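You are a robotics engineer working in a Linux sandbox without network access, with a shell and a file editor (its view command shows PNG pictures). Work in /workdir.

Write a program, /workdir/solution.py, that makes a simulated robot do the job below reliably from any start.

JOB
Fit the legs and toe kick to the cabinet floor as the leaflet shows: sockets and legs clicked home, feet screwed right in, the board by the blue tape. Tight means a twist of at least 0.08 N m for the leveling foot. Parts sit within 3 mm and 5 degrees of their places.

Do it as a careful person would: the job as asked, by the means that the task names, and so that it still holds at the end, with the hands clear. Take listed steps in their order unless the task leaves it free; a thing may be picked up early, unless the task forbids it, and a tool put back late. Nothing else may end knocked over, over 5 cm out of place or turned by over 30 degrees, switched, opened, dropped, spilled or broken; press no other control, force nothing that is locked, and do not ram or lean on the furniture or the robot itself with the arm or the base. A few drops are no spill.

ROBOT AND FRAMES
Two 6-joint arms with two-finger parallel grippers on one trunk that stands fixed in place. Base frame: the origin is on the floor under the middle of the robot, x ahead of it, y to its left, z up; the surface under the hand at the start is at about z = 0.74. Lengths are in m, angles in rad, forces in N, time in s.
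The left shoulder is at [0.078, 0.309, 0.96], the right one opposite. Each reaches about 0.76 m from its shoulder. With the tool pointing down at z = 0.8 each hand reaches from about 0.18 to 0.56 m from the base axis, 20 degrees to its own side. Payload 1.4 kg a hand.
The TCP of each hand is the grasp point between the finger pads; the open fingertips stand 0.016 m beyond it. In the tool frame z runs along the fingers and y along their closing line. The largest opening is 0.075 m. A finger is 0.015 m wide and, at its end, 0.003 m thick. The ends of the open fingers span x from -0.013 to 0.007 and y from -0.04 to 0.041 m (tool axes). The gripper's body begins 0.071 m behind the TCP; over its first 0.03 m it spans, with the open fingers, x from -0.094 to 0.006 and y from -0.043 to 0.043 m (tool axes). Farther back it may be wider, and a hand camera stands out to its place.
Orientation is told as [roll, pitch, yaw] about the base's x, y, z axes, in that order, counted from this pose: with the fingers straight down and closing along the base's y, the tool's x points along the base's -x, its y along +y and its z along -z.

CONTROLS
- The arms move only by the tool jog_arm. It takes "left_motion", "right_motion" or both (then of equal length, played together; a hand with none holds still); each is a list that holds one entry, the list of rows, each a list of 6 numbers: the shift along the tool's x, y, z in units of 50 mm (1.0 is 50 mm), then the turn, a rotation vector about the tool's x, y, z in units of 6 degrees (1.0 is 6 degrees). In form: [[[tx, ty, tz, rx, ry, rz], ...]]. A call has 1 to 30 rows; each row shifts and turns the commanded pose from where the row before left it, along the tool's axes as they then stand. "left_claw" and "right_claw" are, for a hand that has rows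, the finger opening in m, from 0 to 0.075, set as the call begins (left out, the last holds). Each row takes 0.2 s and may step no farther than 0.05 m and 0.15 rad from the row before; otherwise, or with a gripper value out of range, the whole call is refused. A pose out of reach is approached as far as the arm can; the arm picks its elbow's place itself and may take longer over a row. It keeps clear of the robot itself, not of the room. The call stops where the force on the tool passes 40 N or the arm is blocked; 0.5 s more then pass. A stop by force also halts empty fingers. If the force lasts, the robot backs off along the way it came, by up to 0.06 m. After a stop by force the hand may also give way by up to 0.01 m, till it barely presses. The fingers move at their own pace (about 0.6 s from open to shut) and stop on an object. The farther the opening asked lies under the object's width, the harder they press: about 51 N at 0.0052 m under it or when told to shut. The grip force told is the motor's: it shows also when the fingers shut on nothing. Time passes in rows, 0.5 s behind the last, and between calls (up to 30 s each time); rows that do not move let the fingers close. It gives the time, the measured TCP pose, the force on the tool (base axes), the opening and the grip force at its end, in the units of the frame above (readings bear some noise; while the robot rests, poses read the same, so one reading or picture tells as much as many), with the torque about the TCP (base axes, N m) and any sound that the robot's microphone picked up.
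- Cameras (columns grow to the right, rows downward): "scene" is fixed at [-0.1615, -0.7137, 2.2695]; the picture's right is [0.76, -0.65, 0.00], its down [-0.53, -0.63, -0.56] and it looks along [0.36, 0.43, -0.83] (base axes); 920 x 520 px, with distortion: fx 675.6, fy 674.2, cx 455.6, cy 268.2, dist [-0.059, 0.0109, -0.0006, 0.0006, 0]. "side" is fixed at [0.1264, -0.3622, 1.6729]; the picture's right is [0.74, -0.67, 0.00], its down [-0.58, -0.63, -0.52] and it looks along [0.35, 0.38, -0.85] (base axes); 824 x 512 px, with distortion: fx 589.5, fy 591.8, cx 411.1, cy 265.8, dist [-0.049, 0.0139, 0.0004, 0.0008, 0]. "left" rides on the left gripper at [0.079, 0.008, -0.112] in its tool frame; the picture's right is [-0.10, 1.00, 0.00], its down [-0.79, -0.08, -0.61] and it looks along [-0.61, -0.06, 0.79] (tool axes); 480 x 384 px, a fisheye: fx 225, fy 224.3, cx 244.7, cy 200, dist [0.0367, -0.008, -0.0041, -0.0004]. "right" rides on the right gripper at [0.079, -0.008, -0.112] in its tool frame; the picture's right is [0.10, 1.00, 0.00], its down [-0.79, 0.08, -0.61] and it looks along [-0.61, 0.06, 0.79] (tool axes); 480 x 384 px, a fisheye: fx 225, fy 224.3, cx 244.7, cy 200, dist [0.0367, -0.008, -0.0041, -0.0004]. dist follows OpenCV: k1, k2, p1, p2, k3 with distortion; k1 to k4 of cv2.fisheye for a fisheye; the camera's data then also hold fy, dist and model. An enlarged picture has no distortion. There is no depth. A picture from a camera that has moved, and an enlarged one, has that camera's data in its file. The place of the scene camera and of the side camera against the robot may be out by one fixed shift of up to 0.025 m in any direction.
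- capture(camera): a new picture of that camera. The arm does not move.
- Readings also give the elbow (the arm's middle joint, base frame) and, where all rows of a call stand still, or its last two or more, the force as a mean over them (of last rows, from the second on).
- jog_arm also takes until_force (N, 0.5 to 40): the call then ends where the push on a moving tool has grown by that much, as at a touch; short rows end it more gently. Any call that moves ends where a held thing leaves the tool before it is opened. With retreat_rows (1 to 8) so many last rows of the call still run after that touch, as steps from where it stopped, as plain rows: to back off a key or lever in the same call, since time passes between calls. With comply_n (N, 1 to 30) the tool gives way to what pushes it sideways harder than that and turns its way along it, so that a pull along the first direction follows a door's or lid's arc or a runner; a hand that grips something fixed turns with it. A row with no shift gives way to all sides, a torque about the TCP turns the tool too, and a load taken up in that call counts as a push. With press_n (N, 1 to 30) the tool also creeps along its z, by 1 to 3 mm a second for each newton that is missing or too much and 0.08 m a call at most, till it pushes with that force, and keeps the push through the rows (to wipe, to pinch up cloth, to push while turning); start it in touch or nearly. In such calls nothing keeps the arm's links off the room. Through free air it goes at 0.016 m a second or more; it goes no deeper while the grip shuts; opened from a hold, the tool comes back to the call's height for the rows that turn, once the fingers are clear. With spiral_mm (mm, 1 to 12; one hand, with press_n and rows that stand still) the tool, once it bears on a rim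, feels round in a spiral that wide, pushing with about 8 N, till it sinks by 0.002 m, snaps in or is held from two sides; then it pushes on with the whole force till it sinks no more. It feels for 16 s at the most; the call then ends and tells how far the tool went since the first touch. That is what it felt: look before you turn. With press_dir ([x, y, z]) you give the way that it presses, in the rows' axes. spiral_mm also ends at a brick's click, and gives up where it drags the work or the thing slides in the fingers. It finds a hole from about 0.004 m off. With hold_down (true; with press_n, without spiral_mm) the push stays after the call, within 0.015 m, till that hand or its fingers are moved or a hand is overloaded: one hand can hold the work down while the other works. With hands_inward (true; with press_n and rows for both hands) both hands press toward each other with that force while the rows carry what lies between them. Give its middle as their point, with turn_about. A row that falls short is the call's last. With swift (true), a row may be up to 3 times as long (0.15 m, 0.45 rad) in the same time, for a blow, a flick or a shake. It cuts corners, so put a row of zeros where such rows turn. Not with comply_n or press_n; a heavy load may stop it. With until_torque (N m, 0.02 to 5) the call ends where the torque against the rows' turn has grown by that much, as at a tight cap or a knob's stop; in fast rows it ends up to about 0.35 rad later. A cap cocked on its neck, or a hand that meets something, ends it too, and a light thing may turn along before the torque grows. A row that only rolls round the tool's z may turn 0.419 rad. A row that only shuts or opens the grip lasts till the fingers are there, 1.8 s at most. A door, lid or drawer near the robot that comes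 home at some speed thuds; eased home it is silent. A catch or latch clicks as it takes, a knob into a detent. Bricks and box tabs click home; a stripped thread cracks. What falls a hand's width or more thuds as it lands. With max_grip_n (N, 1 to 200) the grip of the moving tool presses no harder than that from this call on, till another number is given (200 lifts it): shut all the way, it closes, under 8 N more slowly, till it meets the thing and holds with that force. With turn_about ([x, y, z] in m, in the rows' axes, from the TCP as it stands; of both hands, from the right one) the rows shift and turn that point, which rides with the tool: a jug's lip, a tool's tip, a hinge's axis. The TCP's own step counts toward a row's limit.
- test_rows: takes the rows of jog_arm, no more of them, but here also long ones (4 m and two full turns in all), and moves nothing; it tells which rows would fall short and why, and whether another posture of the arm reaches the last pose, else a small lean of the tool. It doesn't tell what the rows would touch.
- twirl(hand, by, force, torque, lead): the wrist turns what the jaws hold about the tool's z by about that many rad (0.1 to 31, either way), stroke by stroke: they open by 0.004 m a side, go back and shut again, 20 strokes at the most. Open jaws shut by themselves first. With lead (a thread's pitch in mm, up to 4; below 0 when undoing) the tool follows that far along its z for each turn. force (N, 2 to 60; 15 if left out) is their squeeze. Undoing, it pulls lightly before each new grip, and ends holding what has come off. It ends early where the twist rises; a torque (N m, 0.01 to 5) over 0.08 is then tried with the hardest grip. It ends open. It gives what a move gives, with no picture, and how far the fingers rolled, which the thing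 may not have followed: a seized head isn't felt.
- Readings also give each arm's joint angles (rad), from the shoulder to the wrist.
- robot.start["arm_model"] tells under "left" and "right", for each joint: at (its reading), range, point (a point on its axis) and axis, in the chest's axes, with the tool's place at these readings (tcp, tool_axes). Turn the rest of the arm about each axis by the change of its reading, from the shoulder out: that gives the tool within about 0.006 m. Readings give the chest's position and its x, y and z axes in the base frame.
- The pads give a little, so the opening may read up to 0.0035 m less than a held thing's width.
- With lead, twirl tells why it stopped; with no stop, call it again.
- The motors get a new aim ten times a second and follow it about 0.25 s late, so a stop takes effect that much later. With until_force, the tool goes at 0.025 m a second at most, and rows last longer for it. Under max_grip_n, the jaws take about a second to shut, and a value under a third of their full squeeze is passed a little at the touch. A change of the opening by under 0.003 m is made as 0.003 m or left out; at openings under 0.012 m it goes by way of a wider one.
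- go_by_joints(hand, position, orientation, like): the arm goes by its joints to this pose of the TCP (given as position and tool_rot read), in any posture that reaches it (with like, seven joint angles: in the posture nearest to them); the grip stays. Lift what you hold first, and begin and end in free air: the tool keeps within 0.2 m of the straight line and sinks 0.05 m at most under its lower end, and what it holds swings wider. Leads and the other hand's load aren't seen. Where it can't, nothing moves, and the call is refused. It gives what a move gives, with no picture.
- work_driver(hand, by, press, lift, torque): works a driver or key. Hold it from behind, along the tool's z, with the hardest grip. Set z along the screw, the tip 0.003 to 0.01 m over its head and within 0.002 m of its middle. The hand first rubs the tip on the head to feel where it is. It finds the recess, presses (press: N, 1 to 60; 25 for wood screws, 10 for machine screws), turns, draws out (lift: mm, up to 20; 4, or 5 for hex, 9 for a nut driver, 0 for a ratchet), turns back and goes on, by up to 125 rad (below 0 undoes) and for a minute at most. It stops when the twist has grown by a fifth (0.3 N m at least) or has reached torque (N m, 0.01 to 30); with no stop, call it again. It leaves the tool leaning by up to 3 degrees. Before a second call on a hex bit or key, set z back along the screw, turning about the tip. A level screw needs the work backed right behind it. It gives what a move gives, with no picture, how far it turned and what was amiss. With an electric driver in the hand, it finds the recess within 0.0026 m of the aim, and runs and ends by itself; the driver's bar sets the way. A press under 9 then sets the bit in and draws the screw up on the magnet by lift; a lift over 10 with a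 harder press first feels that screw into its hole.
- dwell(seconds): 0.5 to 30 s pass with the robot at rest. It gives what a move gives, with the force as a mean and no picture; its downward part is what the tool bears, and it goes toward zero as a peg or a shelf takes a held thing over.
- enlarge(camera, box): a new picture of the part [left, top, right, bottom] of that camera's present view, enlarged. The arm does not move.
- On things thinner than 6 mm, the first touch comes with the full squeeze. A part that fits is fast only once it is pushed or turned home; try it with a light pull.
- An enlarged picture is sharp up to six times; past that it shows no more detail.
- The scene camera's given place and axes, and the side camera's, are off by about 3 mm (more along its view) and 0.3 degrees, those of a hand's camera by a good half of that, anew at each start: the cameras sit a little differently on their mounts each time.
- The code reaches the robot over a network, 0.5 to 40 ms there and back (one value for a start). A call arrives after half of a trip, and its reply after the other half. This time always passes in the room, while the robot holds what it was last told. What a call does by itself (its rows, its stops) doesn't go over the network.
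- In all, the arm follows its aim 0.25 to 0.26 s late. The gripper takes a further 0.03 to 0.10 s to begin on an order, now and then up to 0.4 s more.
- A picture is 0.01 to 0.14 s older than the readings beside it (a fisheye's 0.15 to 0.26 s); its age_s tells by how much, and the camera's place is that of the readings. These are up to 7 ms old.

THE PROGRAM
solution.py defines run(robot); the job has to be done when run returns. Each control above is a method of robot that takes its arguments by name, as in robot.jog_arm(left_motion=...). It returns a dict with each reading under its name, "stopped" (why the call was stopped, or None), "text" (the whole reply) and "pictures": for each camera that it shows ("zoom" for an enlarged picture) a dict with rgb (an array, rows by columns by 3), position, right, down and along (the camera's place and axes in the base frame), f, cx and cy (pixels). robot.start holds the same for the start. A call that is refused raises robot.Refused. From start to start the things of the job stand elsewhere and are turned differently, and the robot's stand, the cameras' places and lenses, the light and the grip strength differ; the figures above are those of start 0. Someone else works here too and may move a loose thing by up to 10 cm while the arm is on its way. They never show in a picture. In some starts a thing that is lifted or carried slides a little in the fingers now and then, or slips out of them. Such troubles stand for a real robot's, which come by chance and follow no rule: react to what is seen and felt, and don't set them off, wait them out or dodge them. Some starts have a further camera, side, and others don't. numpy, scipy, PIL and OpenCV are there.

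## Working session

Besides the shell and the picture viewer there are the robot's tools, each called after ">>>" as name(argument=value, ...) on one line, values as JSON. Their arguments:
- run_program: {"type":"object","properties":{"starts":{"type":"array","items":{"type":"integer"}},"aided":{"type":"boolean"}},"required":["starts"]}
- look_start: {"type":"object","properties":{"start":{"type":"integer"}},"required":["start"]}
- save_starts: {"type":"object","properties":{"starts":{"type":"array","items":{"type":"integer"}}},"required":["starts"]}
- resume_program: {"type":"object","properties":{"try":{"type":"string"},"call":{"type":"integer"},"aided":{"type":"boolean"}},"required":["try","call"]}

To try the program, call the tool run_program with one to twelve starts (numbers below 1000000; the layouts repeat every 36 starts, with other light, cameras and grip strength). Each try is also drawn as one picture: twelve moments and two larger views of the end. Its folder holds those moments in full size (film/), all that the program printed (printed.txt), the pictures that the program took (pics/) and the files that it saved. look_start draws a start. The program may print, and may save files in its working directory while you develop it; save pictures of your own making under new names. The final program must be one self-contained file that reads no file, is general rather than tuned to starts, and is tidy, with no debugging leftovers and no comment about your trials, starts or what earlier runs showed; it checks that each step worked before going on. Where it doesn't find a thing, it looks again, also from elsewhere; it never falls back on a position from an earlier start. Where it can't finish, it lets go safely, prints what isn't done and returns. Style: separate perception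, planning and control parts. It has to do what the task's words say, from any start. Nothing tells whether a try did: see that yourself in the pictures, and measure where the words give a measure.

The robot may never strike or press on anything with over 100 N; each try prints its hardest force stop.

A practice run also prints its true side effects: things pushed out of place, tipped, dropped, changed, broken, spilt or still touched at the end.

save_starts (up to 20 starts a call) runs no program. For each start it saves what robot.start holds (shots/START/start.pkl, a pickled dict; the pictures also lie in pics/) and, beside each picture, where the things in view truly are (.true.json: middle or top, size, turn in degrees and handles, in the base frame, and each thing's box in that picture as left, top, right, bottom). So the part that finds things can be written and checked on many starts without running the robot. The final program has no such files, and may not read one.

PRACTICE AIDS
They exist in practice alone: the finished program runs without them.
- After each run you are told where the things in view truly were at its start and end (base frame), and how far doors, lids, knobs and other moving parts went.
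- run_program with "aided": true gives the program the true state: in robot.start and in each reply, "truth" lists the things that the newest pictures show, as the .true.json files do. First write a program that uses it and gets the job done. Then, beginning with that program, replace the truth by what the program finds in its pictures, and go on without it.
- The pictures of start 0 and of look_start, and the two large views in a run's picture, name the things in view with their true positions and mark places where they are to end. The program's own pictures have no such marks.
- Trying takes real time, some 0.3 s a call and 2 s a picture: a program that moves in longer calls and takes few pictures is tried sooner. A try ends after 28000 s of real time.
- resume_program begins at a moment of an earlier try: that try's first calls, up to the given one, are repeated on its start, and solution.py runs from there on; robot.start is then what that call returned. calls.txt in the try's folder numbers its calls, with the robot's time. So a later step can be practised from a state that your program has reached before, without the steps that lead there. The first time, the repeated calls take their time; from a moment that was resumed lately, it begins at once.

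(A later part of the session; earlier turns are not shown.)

```bash
cd /workdir; cat src/f_fit.py src/g_job.py
```

```text
DIP = 7 * MM  # fine moves end with this much of a descent
FULL_TURN = 2 * np.pi * THREAD_LENGTH / THREAD_PITCH  # takes a foot to the end of its thread
FREE_RUN, SURELY_TIGHT = FULL_TURN - 45 * DEG, FULL_TURN + 90 * DEG
TIGHT = 0.08  # N m
RUNNING_PUSH, TIGHTENING_PUSH = 5.0, 13.0  # these raise the friction of the socket, against which a foot is turned


class Fitter:
    """The hands' skills. Each checks its result and raises Setback if that is amiss."""

    def __init__(self, world, planner, scout):
        self.world, self.planner, self.scout = world, planner, scout

    # ---------------------------------------------------------------- taking and leaving

    def over(self, arm, tool, thing):
        """The tool's pose, raised until the fingertips clear the top of the thing."""
        top = apply(thing.pose, thing.shape.corners)[:, 2].max()
        return self.planner.above(arm, tool, max(HOVER, top + 28 * MM - tool[2, 3]))

    def close_in(self, arm, thing, grasp, opening, measure):
        """Bring the open fingers round a thing, measuring it anew on the way."""
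        planned = thing.middle
        self.scout.go(arm, arm.linkage.read_joints(self.over(arm, thing.pose @ grasp, thing)), opening)
        for count in range(6):
            measure()
            goal = thing.pose @ grasp
            if np.linalg.norm(thing.middle - planned) > 25 * MM or arm.linkage.slack(arm.linkage.read_joints(goal)) < -0.05:
                raise Setback(f"the {thing.shape.name} is not where the hand can take it")
            if np.linalg.norm(place_of(goal) - place_of(arm.pose)) < (1.5 + 0.3 * count) * MM:
                break
            if arm.steer(goal, 6 * MM, DIP, until_force=10) and arm.pose[2, 3] - goal[2, 3] > 4 * MM:
                raise Setback(f"something is in the fingers' way to the {thing.shape.name}")
        arm.tare()

    def take(self, move):
        arm, thing = move.arm, move.thing
        opening = self.planner.roomy_costs(arm, (thing.pose @ move.grasp)[None], move.width, HOVER, [thing])[1][0]
        self.close_in(arm, thing, move.grasp, opening, lambda: self.scout.sight(arm, thing))
        arm.grip()
        self.world.loose.remove(thing)
        arm.load = Load(thing, inverse(arm.pose) @ thing.pose, move.width)
        arm.load.seat[1, 3] -= apply(arm.load.seat, thing.shape.middle)[1]
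        if not arm.holds(move.width) or arm.steer(self.planner.above(arm, arm.pose, HOVER), 8 * MM, until_force=14):
            self.world.lose(thing)
            self.let_go(arm, opening)
            raise Setback(f"the {thing.shape.name} did not come up with the hand")
        self.check_hold(arm)
        if not self.scout.sight_load(arm, fresh=True):
            raise Setback(f"the {thing.shape.name} in the hand can't be made out")
        aside = np.clip(apply(arm.load.seat, thing.shape.middle)[1], -2 * MM, 2 * MM)
        arm.linkage.errors[12] -= aside / 2
        arm.load.seat[1, 3] -= aside / 2

    @staticmethod
    def check_hold(arm):
        if not arm.holds(arm.load.width):
            raise Setback(f"the {arm.load.thing.shape.name} slipped out of the hand")

    def let_go(self, arm, opening):
        """Open the fingers and lift them clear of what they held."""
        thing = arm.load.thing
        arm.relax()
        thing.pose, arm.load = arm.pose @ arm.load.seat, None
        arm.play([], claw=opening, rest=4)
        arm.steer(self.over(arm, arm.pose, thing), step=8 * MM)

    def carry(self, arm, goal, rise):
        """Bring the load over its goal; returns the goal as spun for the arm, and the opening to let go with."""
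        goal, opening = self.planner.spin_for(arm, goal, rise)
        self.scout.go(arm, arm.linkage.read_joints(shift(0, 0, rise) @ goal @ inverse(arm.load.seat)))
        self.check_hold(arm)
        return goal, opening

    def set_down(self, arm, goal):
        """Stand or lay the load on the panel."""
        thing = arm.load.thing
        goal, opening = self.carry(arm, goal, 22 * MM)
        seen_level = inverse(self.world.panel.pose)
        goal = self.scout.sight_panel(arm, arm.view()).pose @ seen_level @ goal
        self.scout.sight_load(arm)
        goal = spun_like(goal, thing.pose) if thing.shape.round else goal
        for height in (9 * MM, 5 * MM):
            arm.steer(shift(0, 0, height) @ goal @ inverse(arm.load.seat), 6 * MM, DIP)
        arm.tare()
        arm.steer(shift(0, 0, -2.5 * MM) @ goal @ inverse(arm.load.seat), step=1.5 * MM, until_force=3.5)
        self.let_go(arm, opening)
        self.world.loose.append(thing)
        self.scout.sight(arm, thing)

    def back_off(self, arm):
        """Lift a hand out from among the parts."""
        arm.relax()
        if self.planner.clearance(arm, arm.joints[None], arm.width, load=arm.load)[0] < 15 * MM:
            if not arm.load and 5 * MM < arm.width < 60 * MM:
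                arm.play([], claw=arm.width + 12 * MM, rest=4)
            arm.steer(self.planner.above(arm, arm.pose, 45 * MM), step=6 * MM, until_force=20)

    def put_aside(self, arm):
        """Set the load down wherever the hand can."""
        self.set_down(arm, self.planner.resting_place(arm))

    def rake(self, thing, arm, tool, draw):
        """Hook a part that is too far to grasp with the shut fingertips, and draw it nearer."""
        hook = inverse(thing.pose) @ tool
        self.scout.go(arm, arm.linkage.read_joints(self.planner.above(arm, tool, 25 * MM)), 0.0)
        for height in (14 * MM, 9 * MM):
            self.scout.sight(arm, thing)
            arm.steer(self.planner.above(arm, thing.pose @ hook, height), step=6 * MM, until_force=8)
        arm.tare()
        arm.steer(shift(0, 0, -4 * MM) @ thing.pose @ hook, step=1.5 * MM, until_force=3)
        arm.steer(shift(*draw) @ arm.pose, step=5 * MM, until_force=15)
        arm.steer(self.planner.above(arm, arm.pose, 40 * MM), step=6 * MM)
        thing.pose = shift(*draw) @ thing.pose
        self.world.lose(thing)

    # ---------------------------------------------------------------- putting parts in

    def line_up(self, arm, gauge):
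        """Steer the load to just over the mouth of its place, as the gauge shows it; returns its home."""
        load, shape = arm.load, arm.load.thing.shape
        for count in range(10):
            self.check_hold(arm)
            home = gauge()
            home = spun_like(home, load.thing.pose) if shape.round else home
            misses = apply(inverse(home) @ load.thing.pose, TIPS.get(shape, np.zeros((1, 3))))
            gap, aside = misses[:, 2].min() - DEPTH[shape], np.linalg.norm(misses[:, :2], axis=1).max()
            askew = np.linalg.norm(rotation_vector(load.thing.pose @ inverse(home)))
            if count and gap < 8 * MM and aside < (0.45 + 0.15 * count) * MM and askew < (1.2 + 0.2 * count) * DEG:
                break
            if askew > 5 * DEG and np.isinf(self.planner.pose_costs(arm, (home @ inverse(load.seat))[None], load.width, 0, reserve=0)[0]):
                raise Setback(f"the {shape.name} has shifted in the hand")
            wanted = home @ shift(0, 0, DEPTH[shape] + (4.5 if count else 6.5) * MM)
            if askew < 0.7 * DEG and shape is not BOARD:
                wanted[:3, :3] = load.thing.pose[:3, :3]
            arm.steer(wanted @ inverse(load.seat), 4 * MM, DIP, until_force=9)
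        return home

    def slide_in(self, arm, gauge, rest=0.0):
        """Slide the load into the mouth of its place and on toward its rest height.

        Returns the plunge, and its depth at which the load is to rest.
        """
        load, shape = arm.load, arm.load.thing.shape
        for _ in range(4):
            home = self.line_up(arm, gauge)
            height = apply(inverse(home) @ load.thing.pose, TIPS.get(shape, np.zeros((1, 3))))[:, 2].mean()
            plunge, mouth = Plunge(arm, place_of(load.seat) * (shape is not BOARD), -home[:3, 2]), height - DEPTH[shape]
            plunge.go(mouth + 8 * MM)
            if plunge.depth < mouth + 5 * MM:
                plunge.wiggle(5, 2.5 * MM)
                plunge.go(mouth + 9 * MM)
            self.check_hold(arm)
            if plunge.depth > mouth + 5 * MM:
                plunge.go(height - rest + 1 * MM, until_force=7)
                return plunge, height - rest
            plunge.go(mouth - 9 * MM)
        raise Setback(f"the {shape.name} would not go into its place")

    @staticmethod
    def press_home(plunge, force, done):
        """Press until done; in between, let the hand give way to whatever wedges the load."""
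        for attempt in range(3):
            if not done():
                if attempt:
                    plunge.arm.relax()
                    plunge.start = shift(*-plunge.depth * plunge.down) @ plunge.arm.pose
                    plunge.wiggle(min(force, 12), 1.5 * MM)
                plunge.press(force + 3 * attempt)

    def show_leg(self, arm, home, rise):
        """Measure a held leg over the bare panel, for its end is lost against a dark socket."""
        inward = 70 * MM * unit((place_of(self.world.panel.pose) - place_of(home)) * [1, 1, 0])
        goal = self.planner.spin_for(arm, home, rise)[0]
        joints = arm.linkage.read_joints(shift(*inward + rise * UP) @ goal @ inverse(arm.load.seat))
        if arm.linkage.slack(joints) > SLACK / 2:
            self.scout.go(arm, joints)
            self.check_hold(arm)
            self.scout.sight_load(arm)

    def insert(self, arm, hole, lean):
        """Slide the load into its place and press it home; what takes it may lean by so many degrees."""
        thing, shape = arm.load.thing, arm.load.thing.shape
        rest, clicking, clicks = THREAD_LENGTH if shape is FOOT else 0.0, shape in (SOCKET, LEG), arm.clicks
        if shape is LEG:
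            self.show_leg(arm, self.world.home(shape, hole), DEPTH[shape] + 18 * MM)
        _, opening = self.carry(arm, self.world.home(shape, hole), DEPTH[shape] + 18 * MM)
        plunge, bottom = self.slide_in(arm, lambda: self.scout.gauge(arm, hole, lean), rest)
        if clicking:
            self.press_home(plunge, 32, lambda: arm.clicks > clicks)
        else:
            plunge.press(5)
            self.press_home(plunge, 7, lambda: plunge.depth > bottom - 2 * MM)
        self.let_go(arm, opening)
        thing.pose = self.world.home(shape, hole) @ shift(0, 0, rest)
        self.world.fitted[shape, hole] = thing
        if clicking and arm.clicks > clicks:
            return
        height = self.scout.height_of_fitted(arm, shape, hole, rise=5)
        if clicking or height is None or height > rest + 3.5 * MM:
            self.world.lose(self.world.fitted.pop((shape, hole)))
            raise Setback(f"the {shape.name} did not go right home")

    # ---------------------------------------------------------------- the board

    def take_board(self, move, pinch):
        """Pinch the board lightly, lift it out of its stand and only then grip it hard."""
        arm, board = move.arm, move.thing
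        self.close_in(arm, board, pinch, 60 * MM, lambda: self.scout.sight(arm, board))
        arm.grip(8)
        self.world.loose.remove(board)
        arm.load = Load(board, inverse(move.grasp), move.width)
        arm.steer(self.planner.above(arm, arm.pose, HOVER), step=3 * MM)
        arm.grip()
        self.check_hold(arm)
        self.scout.sight_load(arm, fresh=True)

    def insert_board(self, arm, lean):
        """Slide the board down into both channels; lean is its pose against its home on the way in."""
        board = arm.load.thing
        self.carry(arm, self.world.home(BOARD, None) @ lean, DEPTH[BOARD] + 14 * MM)
        watcher = self.scout.post_watcher(arm, self.scout.on_panel(0, 0.11, 0.04), 0.5, 55 * DEG)
        plunge, bottom = self.slide_in(arm, lambda: self.scout.gauge_board(arm, watcher) @ lean)
        plunge.press(8)
        self.press_home(plunge, 14, lambda: plunge.depth > bottom - 1.5 * MM)
        self.scout.gauge_board(arm, watcher)
        self.let_go(arm, 30 * MM)
        self.world.fitted[BOARD, None] = board

    # ---------------------------------------------------------------- screwing

    def foot_height(self, arm, hole):
        height = self.scout.height_of_fitted(arm, FOOT, hole)
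        if height is None:
            raise Setback("the foot to be screwed in can't be made out")
        return height

    def stroke(self, crank, hole, steps, push):
        def counted():
            for step in steps:
                self.world.turned[hole] += step
                yield step

        crank.stroke(counted(), push)

    def watch_crank(self, crank, hole):
        """Check that the open hand is still round the foot's home, and that the foot sinks as it should."""
        height = self.foot_height(crank.arm, hole)
        if np.linalg.norm(crank.miss(self.world.home(FOOT, hole))[:2]) > 4 * MM:
            raise Setback("the hand has strayed from the foot")
        if abs(height - crank.height) > 2.5 * MM:
            self.world.turned[hole] = np.clip(FULL_TURN * (1 - (height - 1 * MM) / THREAD_LENGTH), 0, FREE_RUN)
            self.world.tight.discard(hole)
            raise Setback("the foot does not follow its thread")

    def screw(self, hole):
        """Screw a foot in until it is tight."""
        foot, turned = self.world.fitted[FOOT, hole], self.world.turned
        height = THREAD_LENGTH * max(1 - turned[hole] / FULL_TURN, 0)
        foot.pose = self.world.home(FOOT, hole) @ shift(0, 0, THREAD_LENGTH / 2)
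        arm, grasp, sweep = self.planner.stroke(foot)
        foot.pose = self.world.home(FOOT, hole) @ shift(0, 0, height)
        self.close_in(arm, foot, grasp, opening_for(FOOT_WIDTH), lambda: self.foot_height(arm, hole))
        crank = Crank(arm, self.world.home(FOOT, hole), grasp, sweep, height)
        crank.rehearse(lambda: self.scout.sight_panel(arm, arm.view()) and self.world.home(FOOT, hole))
        while turned[hole] < FREE_RUN - 1 * DEG:
            self.stroke(crank, hole, [min(sweep, FREE_RUN - turned[hole])], RUNNING_PUSH)
            self.watch_crank(crank, hole)
        (self.tighten_with_clip if hole in CLIP_HOLES else self.tighten)(crank, hole)
        self.watch_crank(crank, hole)
        arm.steer(self.over(arm, arm.pose, foot), 8 * MM)

    def tighten(self, crank, hole):
        """Turn a foot on past the end of its thread, where its leg turns along, and press harder until the twist is enough."""
        push = TIGHTENING_PUSH
        while hole not in self.world.tight:
            if push > 2 * TIGHTENING_PUSH:
                raise Setback("the foot does not come tight")
            self.stroke(crank, hole, np.array([0.8, 0.1, 0.1]) * crank.sweep, push)
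            if self.world.turned[hole] > SURELY_TIGHT:
                push += 4
                if crank.added_twist > TIGHT:
                    self.world.tight.add(hole)

    def tighten_with_clip(self, crank, hole):
        """Turn a foot on in small steps until it is tight, while the other hand's camera watches the clip on its leg.

        A clip that is taken past its home is taken on round, for turning back would loosen the foot.
        """
        channel, span, world = apply(self.world.home(CLIP, hole), CLIP_CHANNEL.middle), 24 * DEG, self.world
        seen = []  # the clip's turn, and the foot's

        def next_step():
            """How far to turn on; None if the clip is hidden where it matters."""
            yaw = self.scout.clip_turn(watcher, hole)
            if yaw is None:
                far = hole in world.tight and seen and seen[-1][0] % (2 * np.pi) + seen[-1][1] - world.turned[hole] > 2 * span
                return span if far else None
            seen.append((yaw, world.turned[hole]))
            yaws = np.array(seen)[:, 0]
            followed = wrap(np.median(yaws[:5]) - yaws[-2:])
            if followed.min() > 2.5 * DEG or crank.added_twist > TIGHT * (1.2 if followed[-1] > 1 * DEG else 1.8):
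                world.tight.add(hole)
            if hole not in world.tight:
                return (0.2 if followed[-1] > 2.5 * DEG else 1.5 if followed[-1] > 1 * DEG else 3.2) * DEG
            left = yaw % (2 * np.pi)
            return 0.0 if abs(yaw) < 4.5 * DEG else max(left - 14 * DEG, 0.7 * left)

        def steps():
            room = span
            while room > 1 * DEG and (step := next_step()):
                yield min(room, step)
                room -= step

        for first in np.array([0, 0.5, 1, 0.25, 0.75]) * (crank.sweep - span):
            crank.swing(first + span)
            swept = crank.arm.body()
            crank.swing(first)
            watcher = self.scout.post_watcher(crank.arm, channel, 0.38, 50 * DEG, swept)
            for _ in range(25):
                step = next_step()
                if step == 0:
                    return
                if step is None:
                    break
                self.stroke(crank, hole, steps(), TIGHTENING_PUSH)
        raise Setback("the clip does not come round to its place")


# ======================================================================================
# The job
# ======================================================================================


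class Job:
    TRIES = 6

    def __init__(self, robot):
        self.robot, self.world = robot, World()
        self.arms = [Arm(robot, side) for side in ("left", "right")]
        self.planner = Planner(self.world, self.arms)
        self.scout = Scout(self.world, self.arms, self.planner)
        self.fitter = Fitter(self.world, self.planner, self.scout)

    def far_first(self, holes):
        return sorted(holes, key=lambda hole: -min(np.linalg.norm(place_of(self.world.home(SOCKET, hole)) - arm.linkage.base)
                                                   for arm in self.arms))

    def bring(self, shape, hole, attempt):
        """Make one move toward having a part of that shape in its place."""
        if self.world.last_seen is not None or not self.world.at_hand(shape):
            self.scout.look_into(shape, hole)
            self.scout.find_missing()
        things = self.world.at_hand(shape)
        for thing in things:
            self.scout.learn_ends(thing)
        things = [thing for thing in things if thing.ends_known]
        if not things:
            raise Setback(f"no {shape.name} is at hand")
        self.world.move_panel(level(self.world.panel.pose, PANEL_Z))
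        move = self.planner.next_move(things, self.world.home(shape, hole), 1.0 * attempt)
        if move is None:
            self.fitter.rake(*self.planner.rake(things))
        else:
            self.fitter.take(move)
            if move.final:
                self.fitter.insert(move.arm, hole, 1.2 if attempt or shape is FOOT else 0.5)
            else:
                self.fitter.set_down(move.arm, move.goal)

    def fit(self, shape, hole, attempt):
        for _ in range(8):
            if (shape, hole) not in self.world.fitted:
                self.bring(shape, hole, attempt)
        if (shape, hole) not in self.world.fitted:
            raise Setback(f"no {shape.name} could be brought to its place")
        if shape is FOOT:
            self.fitter.screw(hole)

    def fit_board(self, attempt):
        board = next((thing for thing in self.world.loose if thing.shape is BOARD), None) or self.scout.find_board()
        self.world.move_panel(level(self.world.panel.pose, PANEL_Z))
        home = self.world.home(BOARD, None)
        move, pinch = self.planner.board_move(board, home)
        self.fitter.take_board(move, pinch)
        self.fitter.insert_board(move.arm, inverse(home) @ move.goal)

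    def recover(self):
        """Free the hands after a setback, and find again what has gone astray."""
        for arm in self.arms:
            if arm.load and not arm.holds(arm.load.width):
                self.world.last_seen, arm.load = place_of(arm.pose), None
            self.fitter.back_off(arm)
        if self.world.panel:
            self.scout.check_panel()
        for arm in self.arms:
            if arm.load:
                self.fitter.put_aside(arm)

    def persist(self, step, *args):
        """Try a step until it works; returns whether it did."""
        for attempt in range(self.TRIES):
            try:
                if attempt:
                    self.recover()
                step(*args, attempt)
                return True
            except Setback as setback:
                print(f"Setback: {setback}.")
        return False

    def prepare(self, attempt):
        self.scout.learn_arms()
        self.scout.survey()

    def work(self):
        for shape in (SOCKET, CLIP, LEG, FOOT):
            for hole in self.far_first(PLACES[shape]):
                if not self.persist(self.fit, shape, hole):
                    return
        self.persist(self.fit_board)
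```

```bash
cd /workdir; cat src/c_plan.py
```

```text
# ======================================================================================
# Planning
# ======================================================================================

SLACK = 0.08  # joint travel kept in reserve
HOVER = 30 * MM  # height from which a part is approached
CAMERA = np.array([79, 0, -112]) * MM  # about where the hand's camera sits in the tool frame


def grasp_pose(height, pitch, depth, spin=0.0):
    """The tool's pose in a part's frame when the pads touch it at that height, depth past the TCP."""
    return turn("z", spin) @ shift(0, 0, height) @ turn("y", -pitch) @ FINGERS_DOWN @ shift(1 * MM, 0, -depth)


class Grasps:
    """The ways to hold a shape. poses[hold, spin] is the tool's pose in the shape's frame.

    A hold fixes the band that is gripped and the pitch of the fingers against the shape's axis. A band is given by
    its height, its width, the depth of the pads' touch (all in millimetres) and an extra cost. A round shape may be
    taken and set down at any spin about its axis; for another, the spin is part of the hold.
    """

    def __init__(self, shape, bands, pitches):
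        holds = list(itertools.product(bands, pitches))
        poses = np.array([grasp_pose(height * MM, pitch * DEG, depth * MM, SPINS) for (height, _, depth, _), pitch in holds])
        widths, costs = np.array([(width * MM, extra) for (_, width, _, extra), _ in holds]).T
        if not shape.round:
            poses, costs, widths = poses.reshape(-1, 1, 4, 4), costs.repeat(len(SPINS)), widths.repeat(len(SPINS))
        free = []
        for pose, width in zip(poses[:, 0], widths):
            balls = hand_balls(width + 6 * MM)
            free.append((shape.distance(apply(pose, balls[:, :3])) - balls[:, 3]).min() > 1.5 * MM)
        self.poses, self.costs, self.widths = poses[free], costs[free], widths[free]
        self.blind = unit(place_of(self.poses[:, 0] @ shift(*CAMERA)) - shape.middle)[:, 2] > np.cos(15 * DEG)  # it hides its own place


SPINS = np.arange(0, 360, 15) * DEG
PITCHES = [-50, -40, -30, -20, -10, 0, 10, 20, 28, 36, 44, 50, 55, 59, 64]
SIDEWAYS = [-135, -120, -105, -90, -75, -60, 70, 80, 90, 105, 120, 130, 140, 150]
GRASPS = {
    SOCKET: Grasps(SOCKET, [(33, 42, 6, 0), (36, 42, 9, 0.3), (16, 54, 10, 5)], PITCHES + SIDEWAYS + [180]),
    FOOT: Grasps(FOOT, [(31.5, 50.5, 5, 0), (33, 50.5, 11, 1.5), (12, 22, 10, 5)], PITCHES + SIDEWAYS + [180]),
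    LEG: Grasps(LEG, [(66, 32, 7, 0), (54, 32, 7, 0.1), (36, 32, 7, 0.3)], PITCHES + SIDEWAYS),
    CLIP: Grasps(CLIP, [(14, 51, 7, 0), (15, 51, 11, 1.5)], PITCHES),
}
STAGES = [(x, y) for x in (-100, -50, 0, 50, 100) for y in (-85, -20, 45)] + [(-165, 0), (165, 0)]
WIDE_STAGES = [(-60, -45), (60, -45), (-60, 35), (60, 35)]
BORES = {CLIP: (21.5 * MM, 18 * MM), SOCKET: (16.4 * MM, 43 * MM), FOOT: (15.7 * MM, 38 * MM), LEG: (11.5 * MM, 80 * MM)}
HANDLING = 4.0  # cost of setting a part down and taking it again


def squared(thing):
    """The pose of a thing; a round one that is not upright is spun so that its y axis is level."""
    axis = thing.pose[:3, 2]
    if not thing.shape.round or abs(axis[2]) > 0.97:
        return thing.pose
    return shift(*place_of(thing.pose)) @ turn("z", np.arctan2(axis[1], axis[0])) @ turn("y", np.arccos(axis[2]))


def spun_like(pose, model):
    """The pose, spun about its z axis to come as near as it can to the model's orientation."""
    result = moved(model, np.r_[0, 0, 0, turn_between(model[:3, 2], pose[:3, 2])])
    result[:3, 3] = place_of(pose)
    return result


@dataclass
class Load:
    """A thing in the hand, with its pose in the tool frame."""
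    thing: Thing
    seat: np.ndarray
    width: float


@dataclass
class Move:
    """One hand takes a thing by a grasp and brings it to the goal: its home, or else a stage on the way."""
    cost: float
    arm: object
    thing: Thing
    grasp: np.ndarray
    width: float
    goal: np.ndarray
    final: bool


def opening_for(width, tight=False):
    return min(WIDEST, width + (10 if tight else 20) * MM)


PARKED = np.array([-1.0, -0.15, 1.8, 1.25, np.pi / 2, 0.0])


def link_balls(linkage, joints):
    """Centres and radii of balls along the forearm and the wrist."""
    places = linkage.joint_places(joints)
    shares = np.array([(1, 0, 0), (0.75, 0.25, 0), (0.5, 0.5, 0), (0.25, 0.75, 0), (0, 1, 0), (0, 0, 1)])
    return shares @ places, np.full(len(shares), 42 * MM)


class Planner:
    def __init__(self, world, arms):
        self.world, self.arms = world, arms
        self.random = np.random.default_rng(1)

    def clearance(self, arm, joints, opening, without=(), load=None, limit=40 * MM, alone=False):
        """For each row of joints, the least gap between the arm, with its load, and everything else.

        If it is to work alone, the other arm is thought to be parked.
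        """
        tools = arm.linkage.true_pose(joints)
        balls = hand_balls(opening)
        balls[len(FINGER_BALLS) * 2:, 3] += 4 * MM
        if load:
            edges = load.thing.shape.edges[:, :3]
            balls = np.vstack([balls, np.pad(apply(load.seat, edges[::1 + len(edges) // 150]), ((0, 0), (0, 1)))])
        links, link_radii = link_balls(arm.linkage, joints)
        points = np.concatenate([apply(tools, balls[:, :3]), links], 1)
        radii = np.broadcast_to(np.r_[balls[:, 3], link_radii], points.shape[:2])
        heights = points[..., 2] - radii
        gaps = np.clip(heights - self.world.ground, np.minimum(heights - TABLE_Z, 3 * MM), limit)
        low, high = points.min((0, 1)), points.max((0, 1))
        for thing in self.world.things(without):
            corners = apply(thing.pose, thing.shape.corners)
            start, end = corners.min(0) - limit - 45 * MM, corners.max(0) + limit + 45 * MM
            if (start < high).all() and (end > low).all():
                near = ((points > start) & (points < end)).all(-1)
                gap = thing.shape.distance(apply(inverse(thing.pose), points[near])) - radii[near]
                gaps[near] = np.minimum(gaps[near], gap)
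        gaps = gaps.min(1)
        hand = slice(2 * len(FINGER_BALLS) - 1, -len(link_radii))
        for other in self.arms:
            joints_now = joints if other is arm else (PARKED if alone and not other.load else other.joints)[None]
            elbow, base = other.linkage.joint_places(joints_now)[:, :1], other.linkage.base
            bodies = base - [0, 0, 0.05] + np.linspace(0, 1, 5)[:, None] * (elbow - base + [0, 0, 0.05])
            if other is not arm:
                other_hand = apply(other.linkage.true_pose(joints_now), np.vstack([BODY_BALLS[[1, 10, 12, 14, 19], :3], np.zeros(3)]))
                bodies = np.concatenate([bodies, link_balls(other.linkage, joints_now)[0], other_hand], 1)
            mine = hand if other is arm else slice(hand.start, None)
            distances = np.linalg.norm(points[:, mine, None] - bodies[:, None], axis=-1) - radii[:, mine, None]
            gaps = np.minimum(gaps, distances.min((1, 2)) - 50 * MM)
        return gaps

    def pose_costs(self, arm, tools, opening, rise, without=(), reserve=1.0):
        """Cost of having the tool at each pose and going straight up from it; infinite where that can't be.

        A plan keeps the whole reserve of joint travel and room; a move that is under way may use some of it up.
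        """
        joints = arm.linkage.read_joints(np.stack([tools, shift(0, 0, rise / 2) @ tools, shift(0, 0, rise) @ tools]))
        room = arm.linkage.slack(joints).min(0)
        costs, able = np.full(room.shape, np.inf), (room > reserve * SLACK) & (tools[..., 2, 2] < -0.3)
        if able.any():
            joints = joints[:, able]
            gaps = self.clearance(arm, joints.reshape(-1, 6), opening, without, limit=12 * MM, alone=True).reshape(3, -1).min(0)
            bend = joints[..., 2].min(0) - Linkage.BEND
            lean = np.arccos(-tools[able][:, 2, 2].clip(-1, 1))
            awkward = (6 * np.maximum(0.35 - room[able], 0) ** 2 + 4 * np.maximum(0.7 - bend, 0) ** 2 + 80 * np.maximum(0.45 - bend, 0) ** 2
                       + 0.1 * joints[0, :, 5] ** 2 + 0.5 * (joints[0, :, 4] - np.pi / 2) ** 2 + (lean / (40 * DEG)) ** 2)
            costs[able] = np.where(gaps > (3 * reserve - 1.5) * MM, awkward + ((12 * MM - gaps) / (6 * MM)) ** 2, np.inf)
        return costs

    def roomy_costs(self, arm, tools, width, rise, without=(), reserve=1.0):
        """Costs of tool poses round a thing of that width, and the opening that goes with each."""
        openings = np.array([opening_for(width), opening_for(width, tight=True)])
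        costs = np.array([self.pose_costs(arm, tools, opening, rise, without, reserve) for opening in openings])
        costs[1] += 1.5
        return costs.min(0), openings[costs.argmin(0)]

    def grasp_costs(self, arm, thing, pose, rise, tight=False):
        """Cost of each hold and spin on the thing, were it at the pose."""
        grasps = GRASPS[thing.shape]
        costs = np.full(grasps.poses.shape[:2], np.inf)
        for width in np.unique(grasps.widths):
            rows = grasps.widths == width
            tools = pose @ grasps.poses[rows]
            costs[rows] = (self.roomy_costs(arm, tools, width, rise, [thing])[0] if tight else
                           self.pose_costs(arm, tools, opening_for(width), rise, [thing]))
        return costs

    def stages(self, thing, lying=False):
        """Free poses on the panel in which a part can be set down."""
        shape, poses = thing.shape, []
        tilts = [tilt for tilt in shape.tilts if 1 < tilt < 2] if lying else [0.0]
        yaws = np.arange(0, 360, 30 if lying else 360 if shape.round else 45) * DEG
        for spot, tilt, yaw in itertools.product(WIDE_STAGES if lying else STAGES, tilts, yaws):
            pose = shape.resting(apply(self.world.panel.pose, np.r_[spot, 0] * MM), PANEL_Z, tilt, yaw)
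            points = apply(pose, shape.corners)
            if all(other.shape.distance(apply(inverse(other.pose), points)).min() > 20 * MM
                   for other in self.world.things([thing, self.world.panel])):
                poses.append(pose)
        return poses

    def next_move(self, things, home, shuffle=0.0):
        """The first move on the cheapest way of one of the things to the home pose, by up to three stages; None if there is none.

        Costs are shaken by the shuffle, so that another way is tried after a setback.
        """
        grasps, sample_part = GRASPS[things[0].shape], things[0]

        def table(thing, pose, rise, tight=False):
            costs = np.array([self.grasp_costs(arm, thing, pose, rise, tight) for arm in self.arms])
            return costs + shuffle * (self.random.random(costs.shape) + self.random.random(costs.shape[:2] + (1,)))

        takes = np.array([table(thing, squared(thing), HOVER, True) for thing in things]) + grasps.costs[:, None]
        goals = [home]
        puts = [table(sample_part, home, DEPTH[sample_part.shape] + 20 * MM, True).min(-1) + grasps.blind * DEPTH[sample_part.shape] / (15 * MM)]
        ahead = [1.5 * puts[0]]
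        for lying in (False, True):
            if (takes.min(-1)[:, None] + ahead).min() < HANDLING * (1.5 + lying):
                break
            stages = self.stages(sample_part, lying)
            goals += stages
            puts += [table(sample_part, pose, HOVER).min(-1) + lying for pose in stages]
            ahead = np.array([1.5 * puts[0]] + [np.inf + put for put in puts[1:]])
            for _ in range(3):
                onward = (np.array(puts) + grasps.costs + ahead.min(0)).min((1, 2))
                ahead[1:] = (np.array(puts) + HANDLING + onward[:, None, None])[1:]
        totals = takes + np.min(ahead, 0)[..., None]
        if np.isinf(totals.min()):
            return None
        which, side, hold, spin = np.unravel_index(totals.argmin(), totals.shape)
        goal = np.array(ahead)[:, side, hold].argmin()
        things[which].pose = squared(things[which])
        return Move(totals.min(), self.arms[side], things[which], grasps.poses[hold, spin], grasps.widths[hold], goals[goal], goal == 0)

    def spin_for(self, arm, goal, rise):
        """The goal pose of the arm's load, spun as suits the arm best, and the opening with which to let go there."""
        load = arm.load
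        goals = goal @ turn("z", np.arange(0, 360, 5 if load.thing.shape.round else 360) * DEG)
        costs, openings = self.roomy_costs(arm, goals @ inverse(load.seat), load.width, rise, reserve=0.0)
        if np.isinf(costs.min()):
            raise Setback(f"the {load.thing.shape.name} sits awry in the hand")
        return goals[costs.argmin()], openings[costs.argmin()]

    def resting_place(self, arm):
        """The stage on which the arm can best set its load down."""
        load, spins = arm.load, turn("z", SPINS if arm.load.thing.shape.round else np.zeros(1))
        for lying in (False, True):
            stages = self.stages(load.thing, lying)
            costs = [self.roomy_costs(arm, stage @ spins @ inverse(load.seat), load.width, 22 * MM, reserve=0.3)[0].min()
                     for stage in stages]
            if np.isfinite(costs).any():
                return stages[np.argmin(costs)]
        raise Setback(f"there is no place to set the {load.thing.shape.name} down")

    def stroke(self, foot):
        """The arm, the grasp at the start and the angle of the longest clockwise stroke on a fitted foot."""
        step, best = 5 * DEG, (-np.inf,)
        spins = -np.arange(0, 4 * np.pi - 1e-6, step)
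        for arm, pitch in itertools.product(self.arms, np.arange(-20, 41, 5) * DEG):
            grasps = grasp_pose(FOOT_GRIP, pitch, 5 * MM, spins[:len(spins) // 2])
            costs = np.tile(self.pose_costs(arm, foot.pose @ grasps, opening_for(FOOT_WIDTH), 12 * MM, [foot]), 2)
            for first, count in itertools.product(range(len(grasps)), range(7, 26, 3)):
                merit = 2.5 * np.log(count - 1) - costs[first:first + count].mean() - 0.5 * costs[first:first + count].max()
                if merit > best[0]:
                    best = merit, arm, grasps[first], (count - 1) * step
        if len(best) == 1:
            raise Setback("no hand can turn the foot")
        return best[1:]

    def rake(self, things):
        """A thing, an arm, the pose in which its shut fingers hook that thing, and the shift that draws it nearer."""
        best = (np.inf,)
        for thing, arm in itertools.product(things, self.arms):
            bearing = np.arctan2(*(thing.middle - arm.linkage.base)[1::-1])
            for heading in bearing + np.array([0, -15, 15, -30, 30]) * DEG:
                outward, axis = np.array([np.cos(heading), np.sin(heading), 0]), thing.pose[:3, 2]
                if abs(axis[2]) > 0.8 and thing.shape in BORES:
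                    radius, height = BORES[thing.shape]
                    hooks = [apply(thing.pose, height * UP) - radius * outward]
                else:
                    across = unit(np.cross(axis, UP)) * np.sign(np.cross(axis, UP) @ outward)
                    hooks = [thing.middle + along * MM * axis + 16 * MM * unit(0.7 * across + UP) for along in (-25, 0, 25)]
                tools = np.array([shift(*hook) @ turn("z", heading) @ turn("y", -pitch * DEG) @ FINGERS_DOWN
                                  @ shift(-6 * MM, 0, -5 * MM) @ turn("z", roll * DEG) for hook, pitch, roll in
                                  itertools.product(hooks, (40, 48, 54, 60, 66), (-90, -60, -30, 0, 30, 60, 90))])
                for length in (70 * MM, 50 * MM, 30 * MM):
                    draw = shift(*-length * outward)
                    points = np.vstack([apply(shift(*-share * length * outward) @ thing.pose, thing.shape.corners) for share in (0.5, 1)])
                    gap = min(other.shape.distance(apply(inverse(other.pose), points)).min() for other in self.world.things([thing]))
                    costs = (sum(self.pose_costs(arm, poses, 0.0, 25 * MM, [thing]) for poses in (tools, draw @ tools))
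                             + 300 * max(8 * MM - gap, 0) - 30 * length + 4 * abs(heading - bearing) + self.random.random(len(tools)))
                    if costs.min() < best[0]:
                        best = costs.min(), thing, arm, tools[costs.argmin()], -length * outward
        if len(best) == 1:
            raise Setback(f"a {things[0].shape.name} is out of reach")
        return best[1:]

    def board_move(self, board, home):
        """The board's move, and the skewed grasp with which it is first taken.

        Far out, the fingers can't stand parallel to the board: it is pinched askew and swings into line as it rises.
        """
        best, contact = (np.inf,), shift(0, 0, 70 * MM)
        skews, leans = np.arange(-36, 37, 4) * DEG, np.arange(-5, 5.1, 1) * DEG
        for arm, along, spin, pitch in itertools.product(self.arms, np.arange(-120, 121, 30) * MM, (0, np.pi), np.arange(-40, 61, 10) * DEG):
            grasp = shift(along, 0, 0) @ grasp_pose(70 * MM, pitch, 4 * MM, spin)
            puts = self.pose_costs(arm, home @ turn("x", leans) @ grasp, 30 * MM, DEPTH[BOARD] + 8 * MM, [board]) + (leans / (2.5 * DEG)) ** 2
            if np.isfinite(puts.min()):
                pinches = contact @ turn("x", skews) @ inverse(contact) @ grasp
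                takes = self.pose_costs(arm, board.pose @ pinches, 60 * MM, 30 * MM, [board]) + (skews / (16 * DEG)) ** 2
                cost = puts.min() + takes.min() + (along / (50 * MM)) ** 2 + self.random.random() / 2
                if cost < best[0]:
                    goal = home @ turn("x", leans[puts.argmin()])
                    best = cost, Move(cost, arm, board, grasp, 12 * MM, goal, True), pinches[takes.argmin()]
        if len(best) == 1:
            raise Setback("no way was found to bring the board to its place")
        return best[1:]

    @staticmethod
    def above(arm, tool, rise):
        """The tool's pose, raised by as much of the rise as the arm can."""
        poses = shift(0, 0, np.linspace(0, rise, 12)) @ tool
        slack = arm.linkage.slack(arm.linkage.read_joints(poses))
        return poses[np.flatnonzero(slack >= min(SLACK / 2, slack[0]))[-1]]

    def route(self, arm, goal, opening):
        """Joint angles along a free way from where the arm is to the goal's joint angles, with the gaps on it."""
        linkage, start = arm.linkage, arm.joints

        def lifted(joints, rise, pull):
            pose = linkage.forward(joints)
            inward = unit((linkage.base - place_of(pose)) * [1, 1, 0])
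            for extra in np.arange(0, 0.13, 0.02):
                result = linkage.backward(shift(*(rise * UP + (pull + extra) * inward)) @ pose)
                if linkage.slack(result) > min(SLACK, linkage.slack(joints)):
                    return result
            return joints

        def weigh(vias):
            corners = np.array([start, *vias, goal])
            way = np.vstack([np.linspace(a, b, 2 + int(np.abs(b - a).max() / 0.06 + 60 * np.linalg.norm(
                place_of(linkage.forward(a)) - place_of(linkage.forward(b)))), endpoint=False) for a, b in zip(corners, corners[1:])] + [goal])
            gaps = self.clearance(arm, way, opening, load=arm.load)
            steps = np.linalg.norm(twist_between(linkage.forward(way[:-1]), linkage.forward(way[1:])) * [1, 1, 1, 0.12, 0.12, 0.12], axis=1)
            tight = min(gaps[0] - 1.5 * MM, gaps[-1] - 1.5 * MM, 5 * MM) - gaps.min()
            return steps @ (1 + ((40 * MM - gaps[1:]) / (9 * MM)) ** 2) + (tight > 0) * (20 + 1000 * tight), way, gaps

        ways = [weigh([])]
        if ways[0][2].min() < 35 * MM:
            lifts = [(0.04, 0), (0.08, 0), (0.13, 0), (0.08, 0.06), (0.16, 0.1)]
            ends = [[lifted(joints, *lift) for lift in lifts] for joints in (start, goal)]
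            ways += [weigh([a, b]) for a, b in zip(*ends)] + [weigh([a]) for a in ends[0][:3] + ends[1][:3]]
            for _ in range(60):
                if min(way[0] for way in ways) < 20:
                    break
                a, b = (end[self.random.integers(len(lifts))] for end in ends)
                middle = np.clip((a + b) / 2 + self.random.normal(0, 0.35, 6), Linkage.LOW + SLACK, Linkage.HIGH - SLACK)
                ways.append(weigh([a, middle, b]))
        cost, way, gaps = min(ways, key=lambda way: way[0])
        if cost > 30:
            raise Setback(f"the {arm.side} arm has no free way")
        return way, gaps

    def viewpoint(self, arm, point, distance, bearing=0.0, slant=25 * DEG, roll=0.0, hiders=(), alone=True):
        """Joint angles from which the hand's camera shows the point clear of the fingers and of the hiders.

        The sight should run outward from the shoulder, turned by the bearing and slanted from the vertical.
        """
        outward = np.arctan2(*(point - arm.linkage.base)[1::-1])
        wishes = np.array([bearing, slant, roll, distance])
        offsets = np.array(list(itertools.product(np.arange(-60, 61, 15) * DEG, np.arange(-24, 49, 8) * DEG,
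                                                  np.arange(-40, 41, 20) * DEG, distance * np.array([-0.3, -0.15, 0, 0.15, 0.3, 0.5]))))
        bearings, slants, rolls, distances = (wishes + offsets).T
        cameras = (shift(*point) @ turn("z", outward + bearings) @ turn("y", -slants) @ FINGERS_DOWN @ turn("z", np.pi / 2 + rolls)
                   @ shift(0, 0, -distances) @ turn("x", -22 * DEG))
        joints = arm.linkage.read_joints(cameras @ inverse(arm.mount))
        costs = ((offsets / [45 * DEG, 20 * DEG, 40 * DEG, 0.25 * distance]) ** 2).sum(1)
        for thing in hiders:
            local = inverse(thing.pose)
            costs += 10 * (thing.shape.entry(apply(local, point), (place_of(cameras) - point) @ thing.pose[:3, :3], -10 * MM) < 1)
        able = np.flatnonzero(arm.linkage.slack(joints) > 1.5 * SLACK)
        able = able[np.argsort(costs[able])[:150]]
        if len(able):
            gaps = self.clearance(arm, joints[able], WIDEST, load=arm.load, alone=alone)
            if gaps.max() > 25 * MM:
                best = able[np.argmax(gaps > 25 * MM)]
                return costs[best], joints[best]
        return np.inf, None
```

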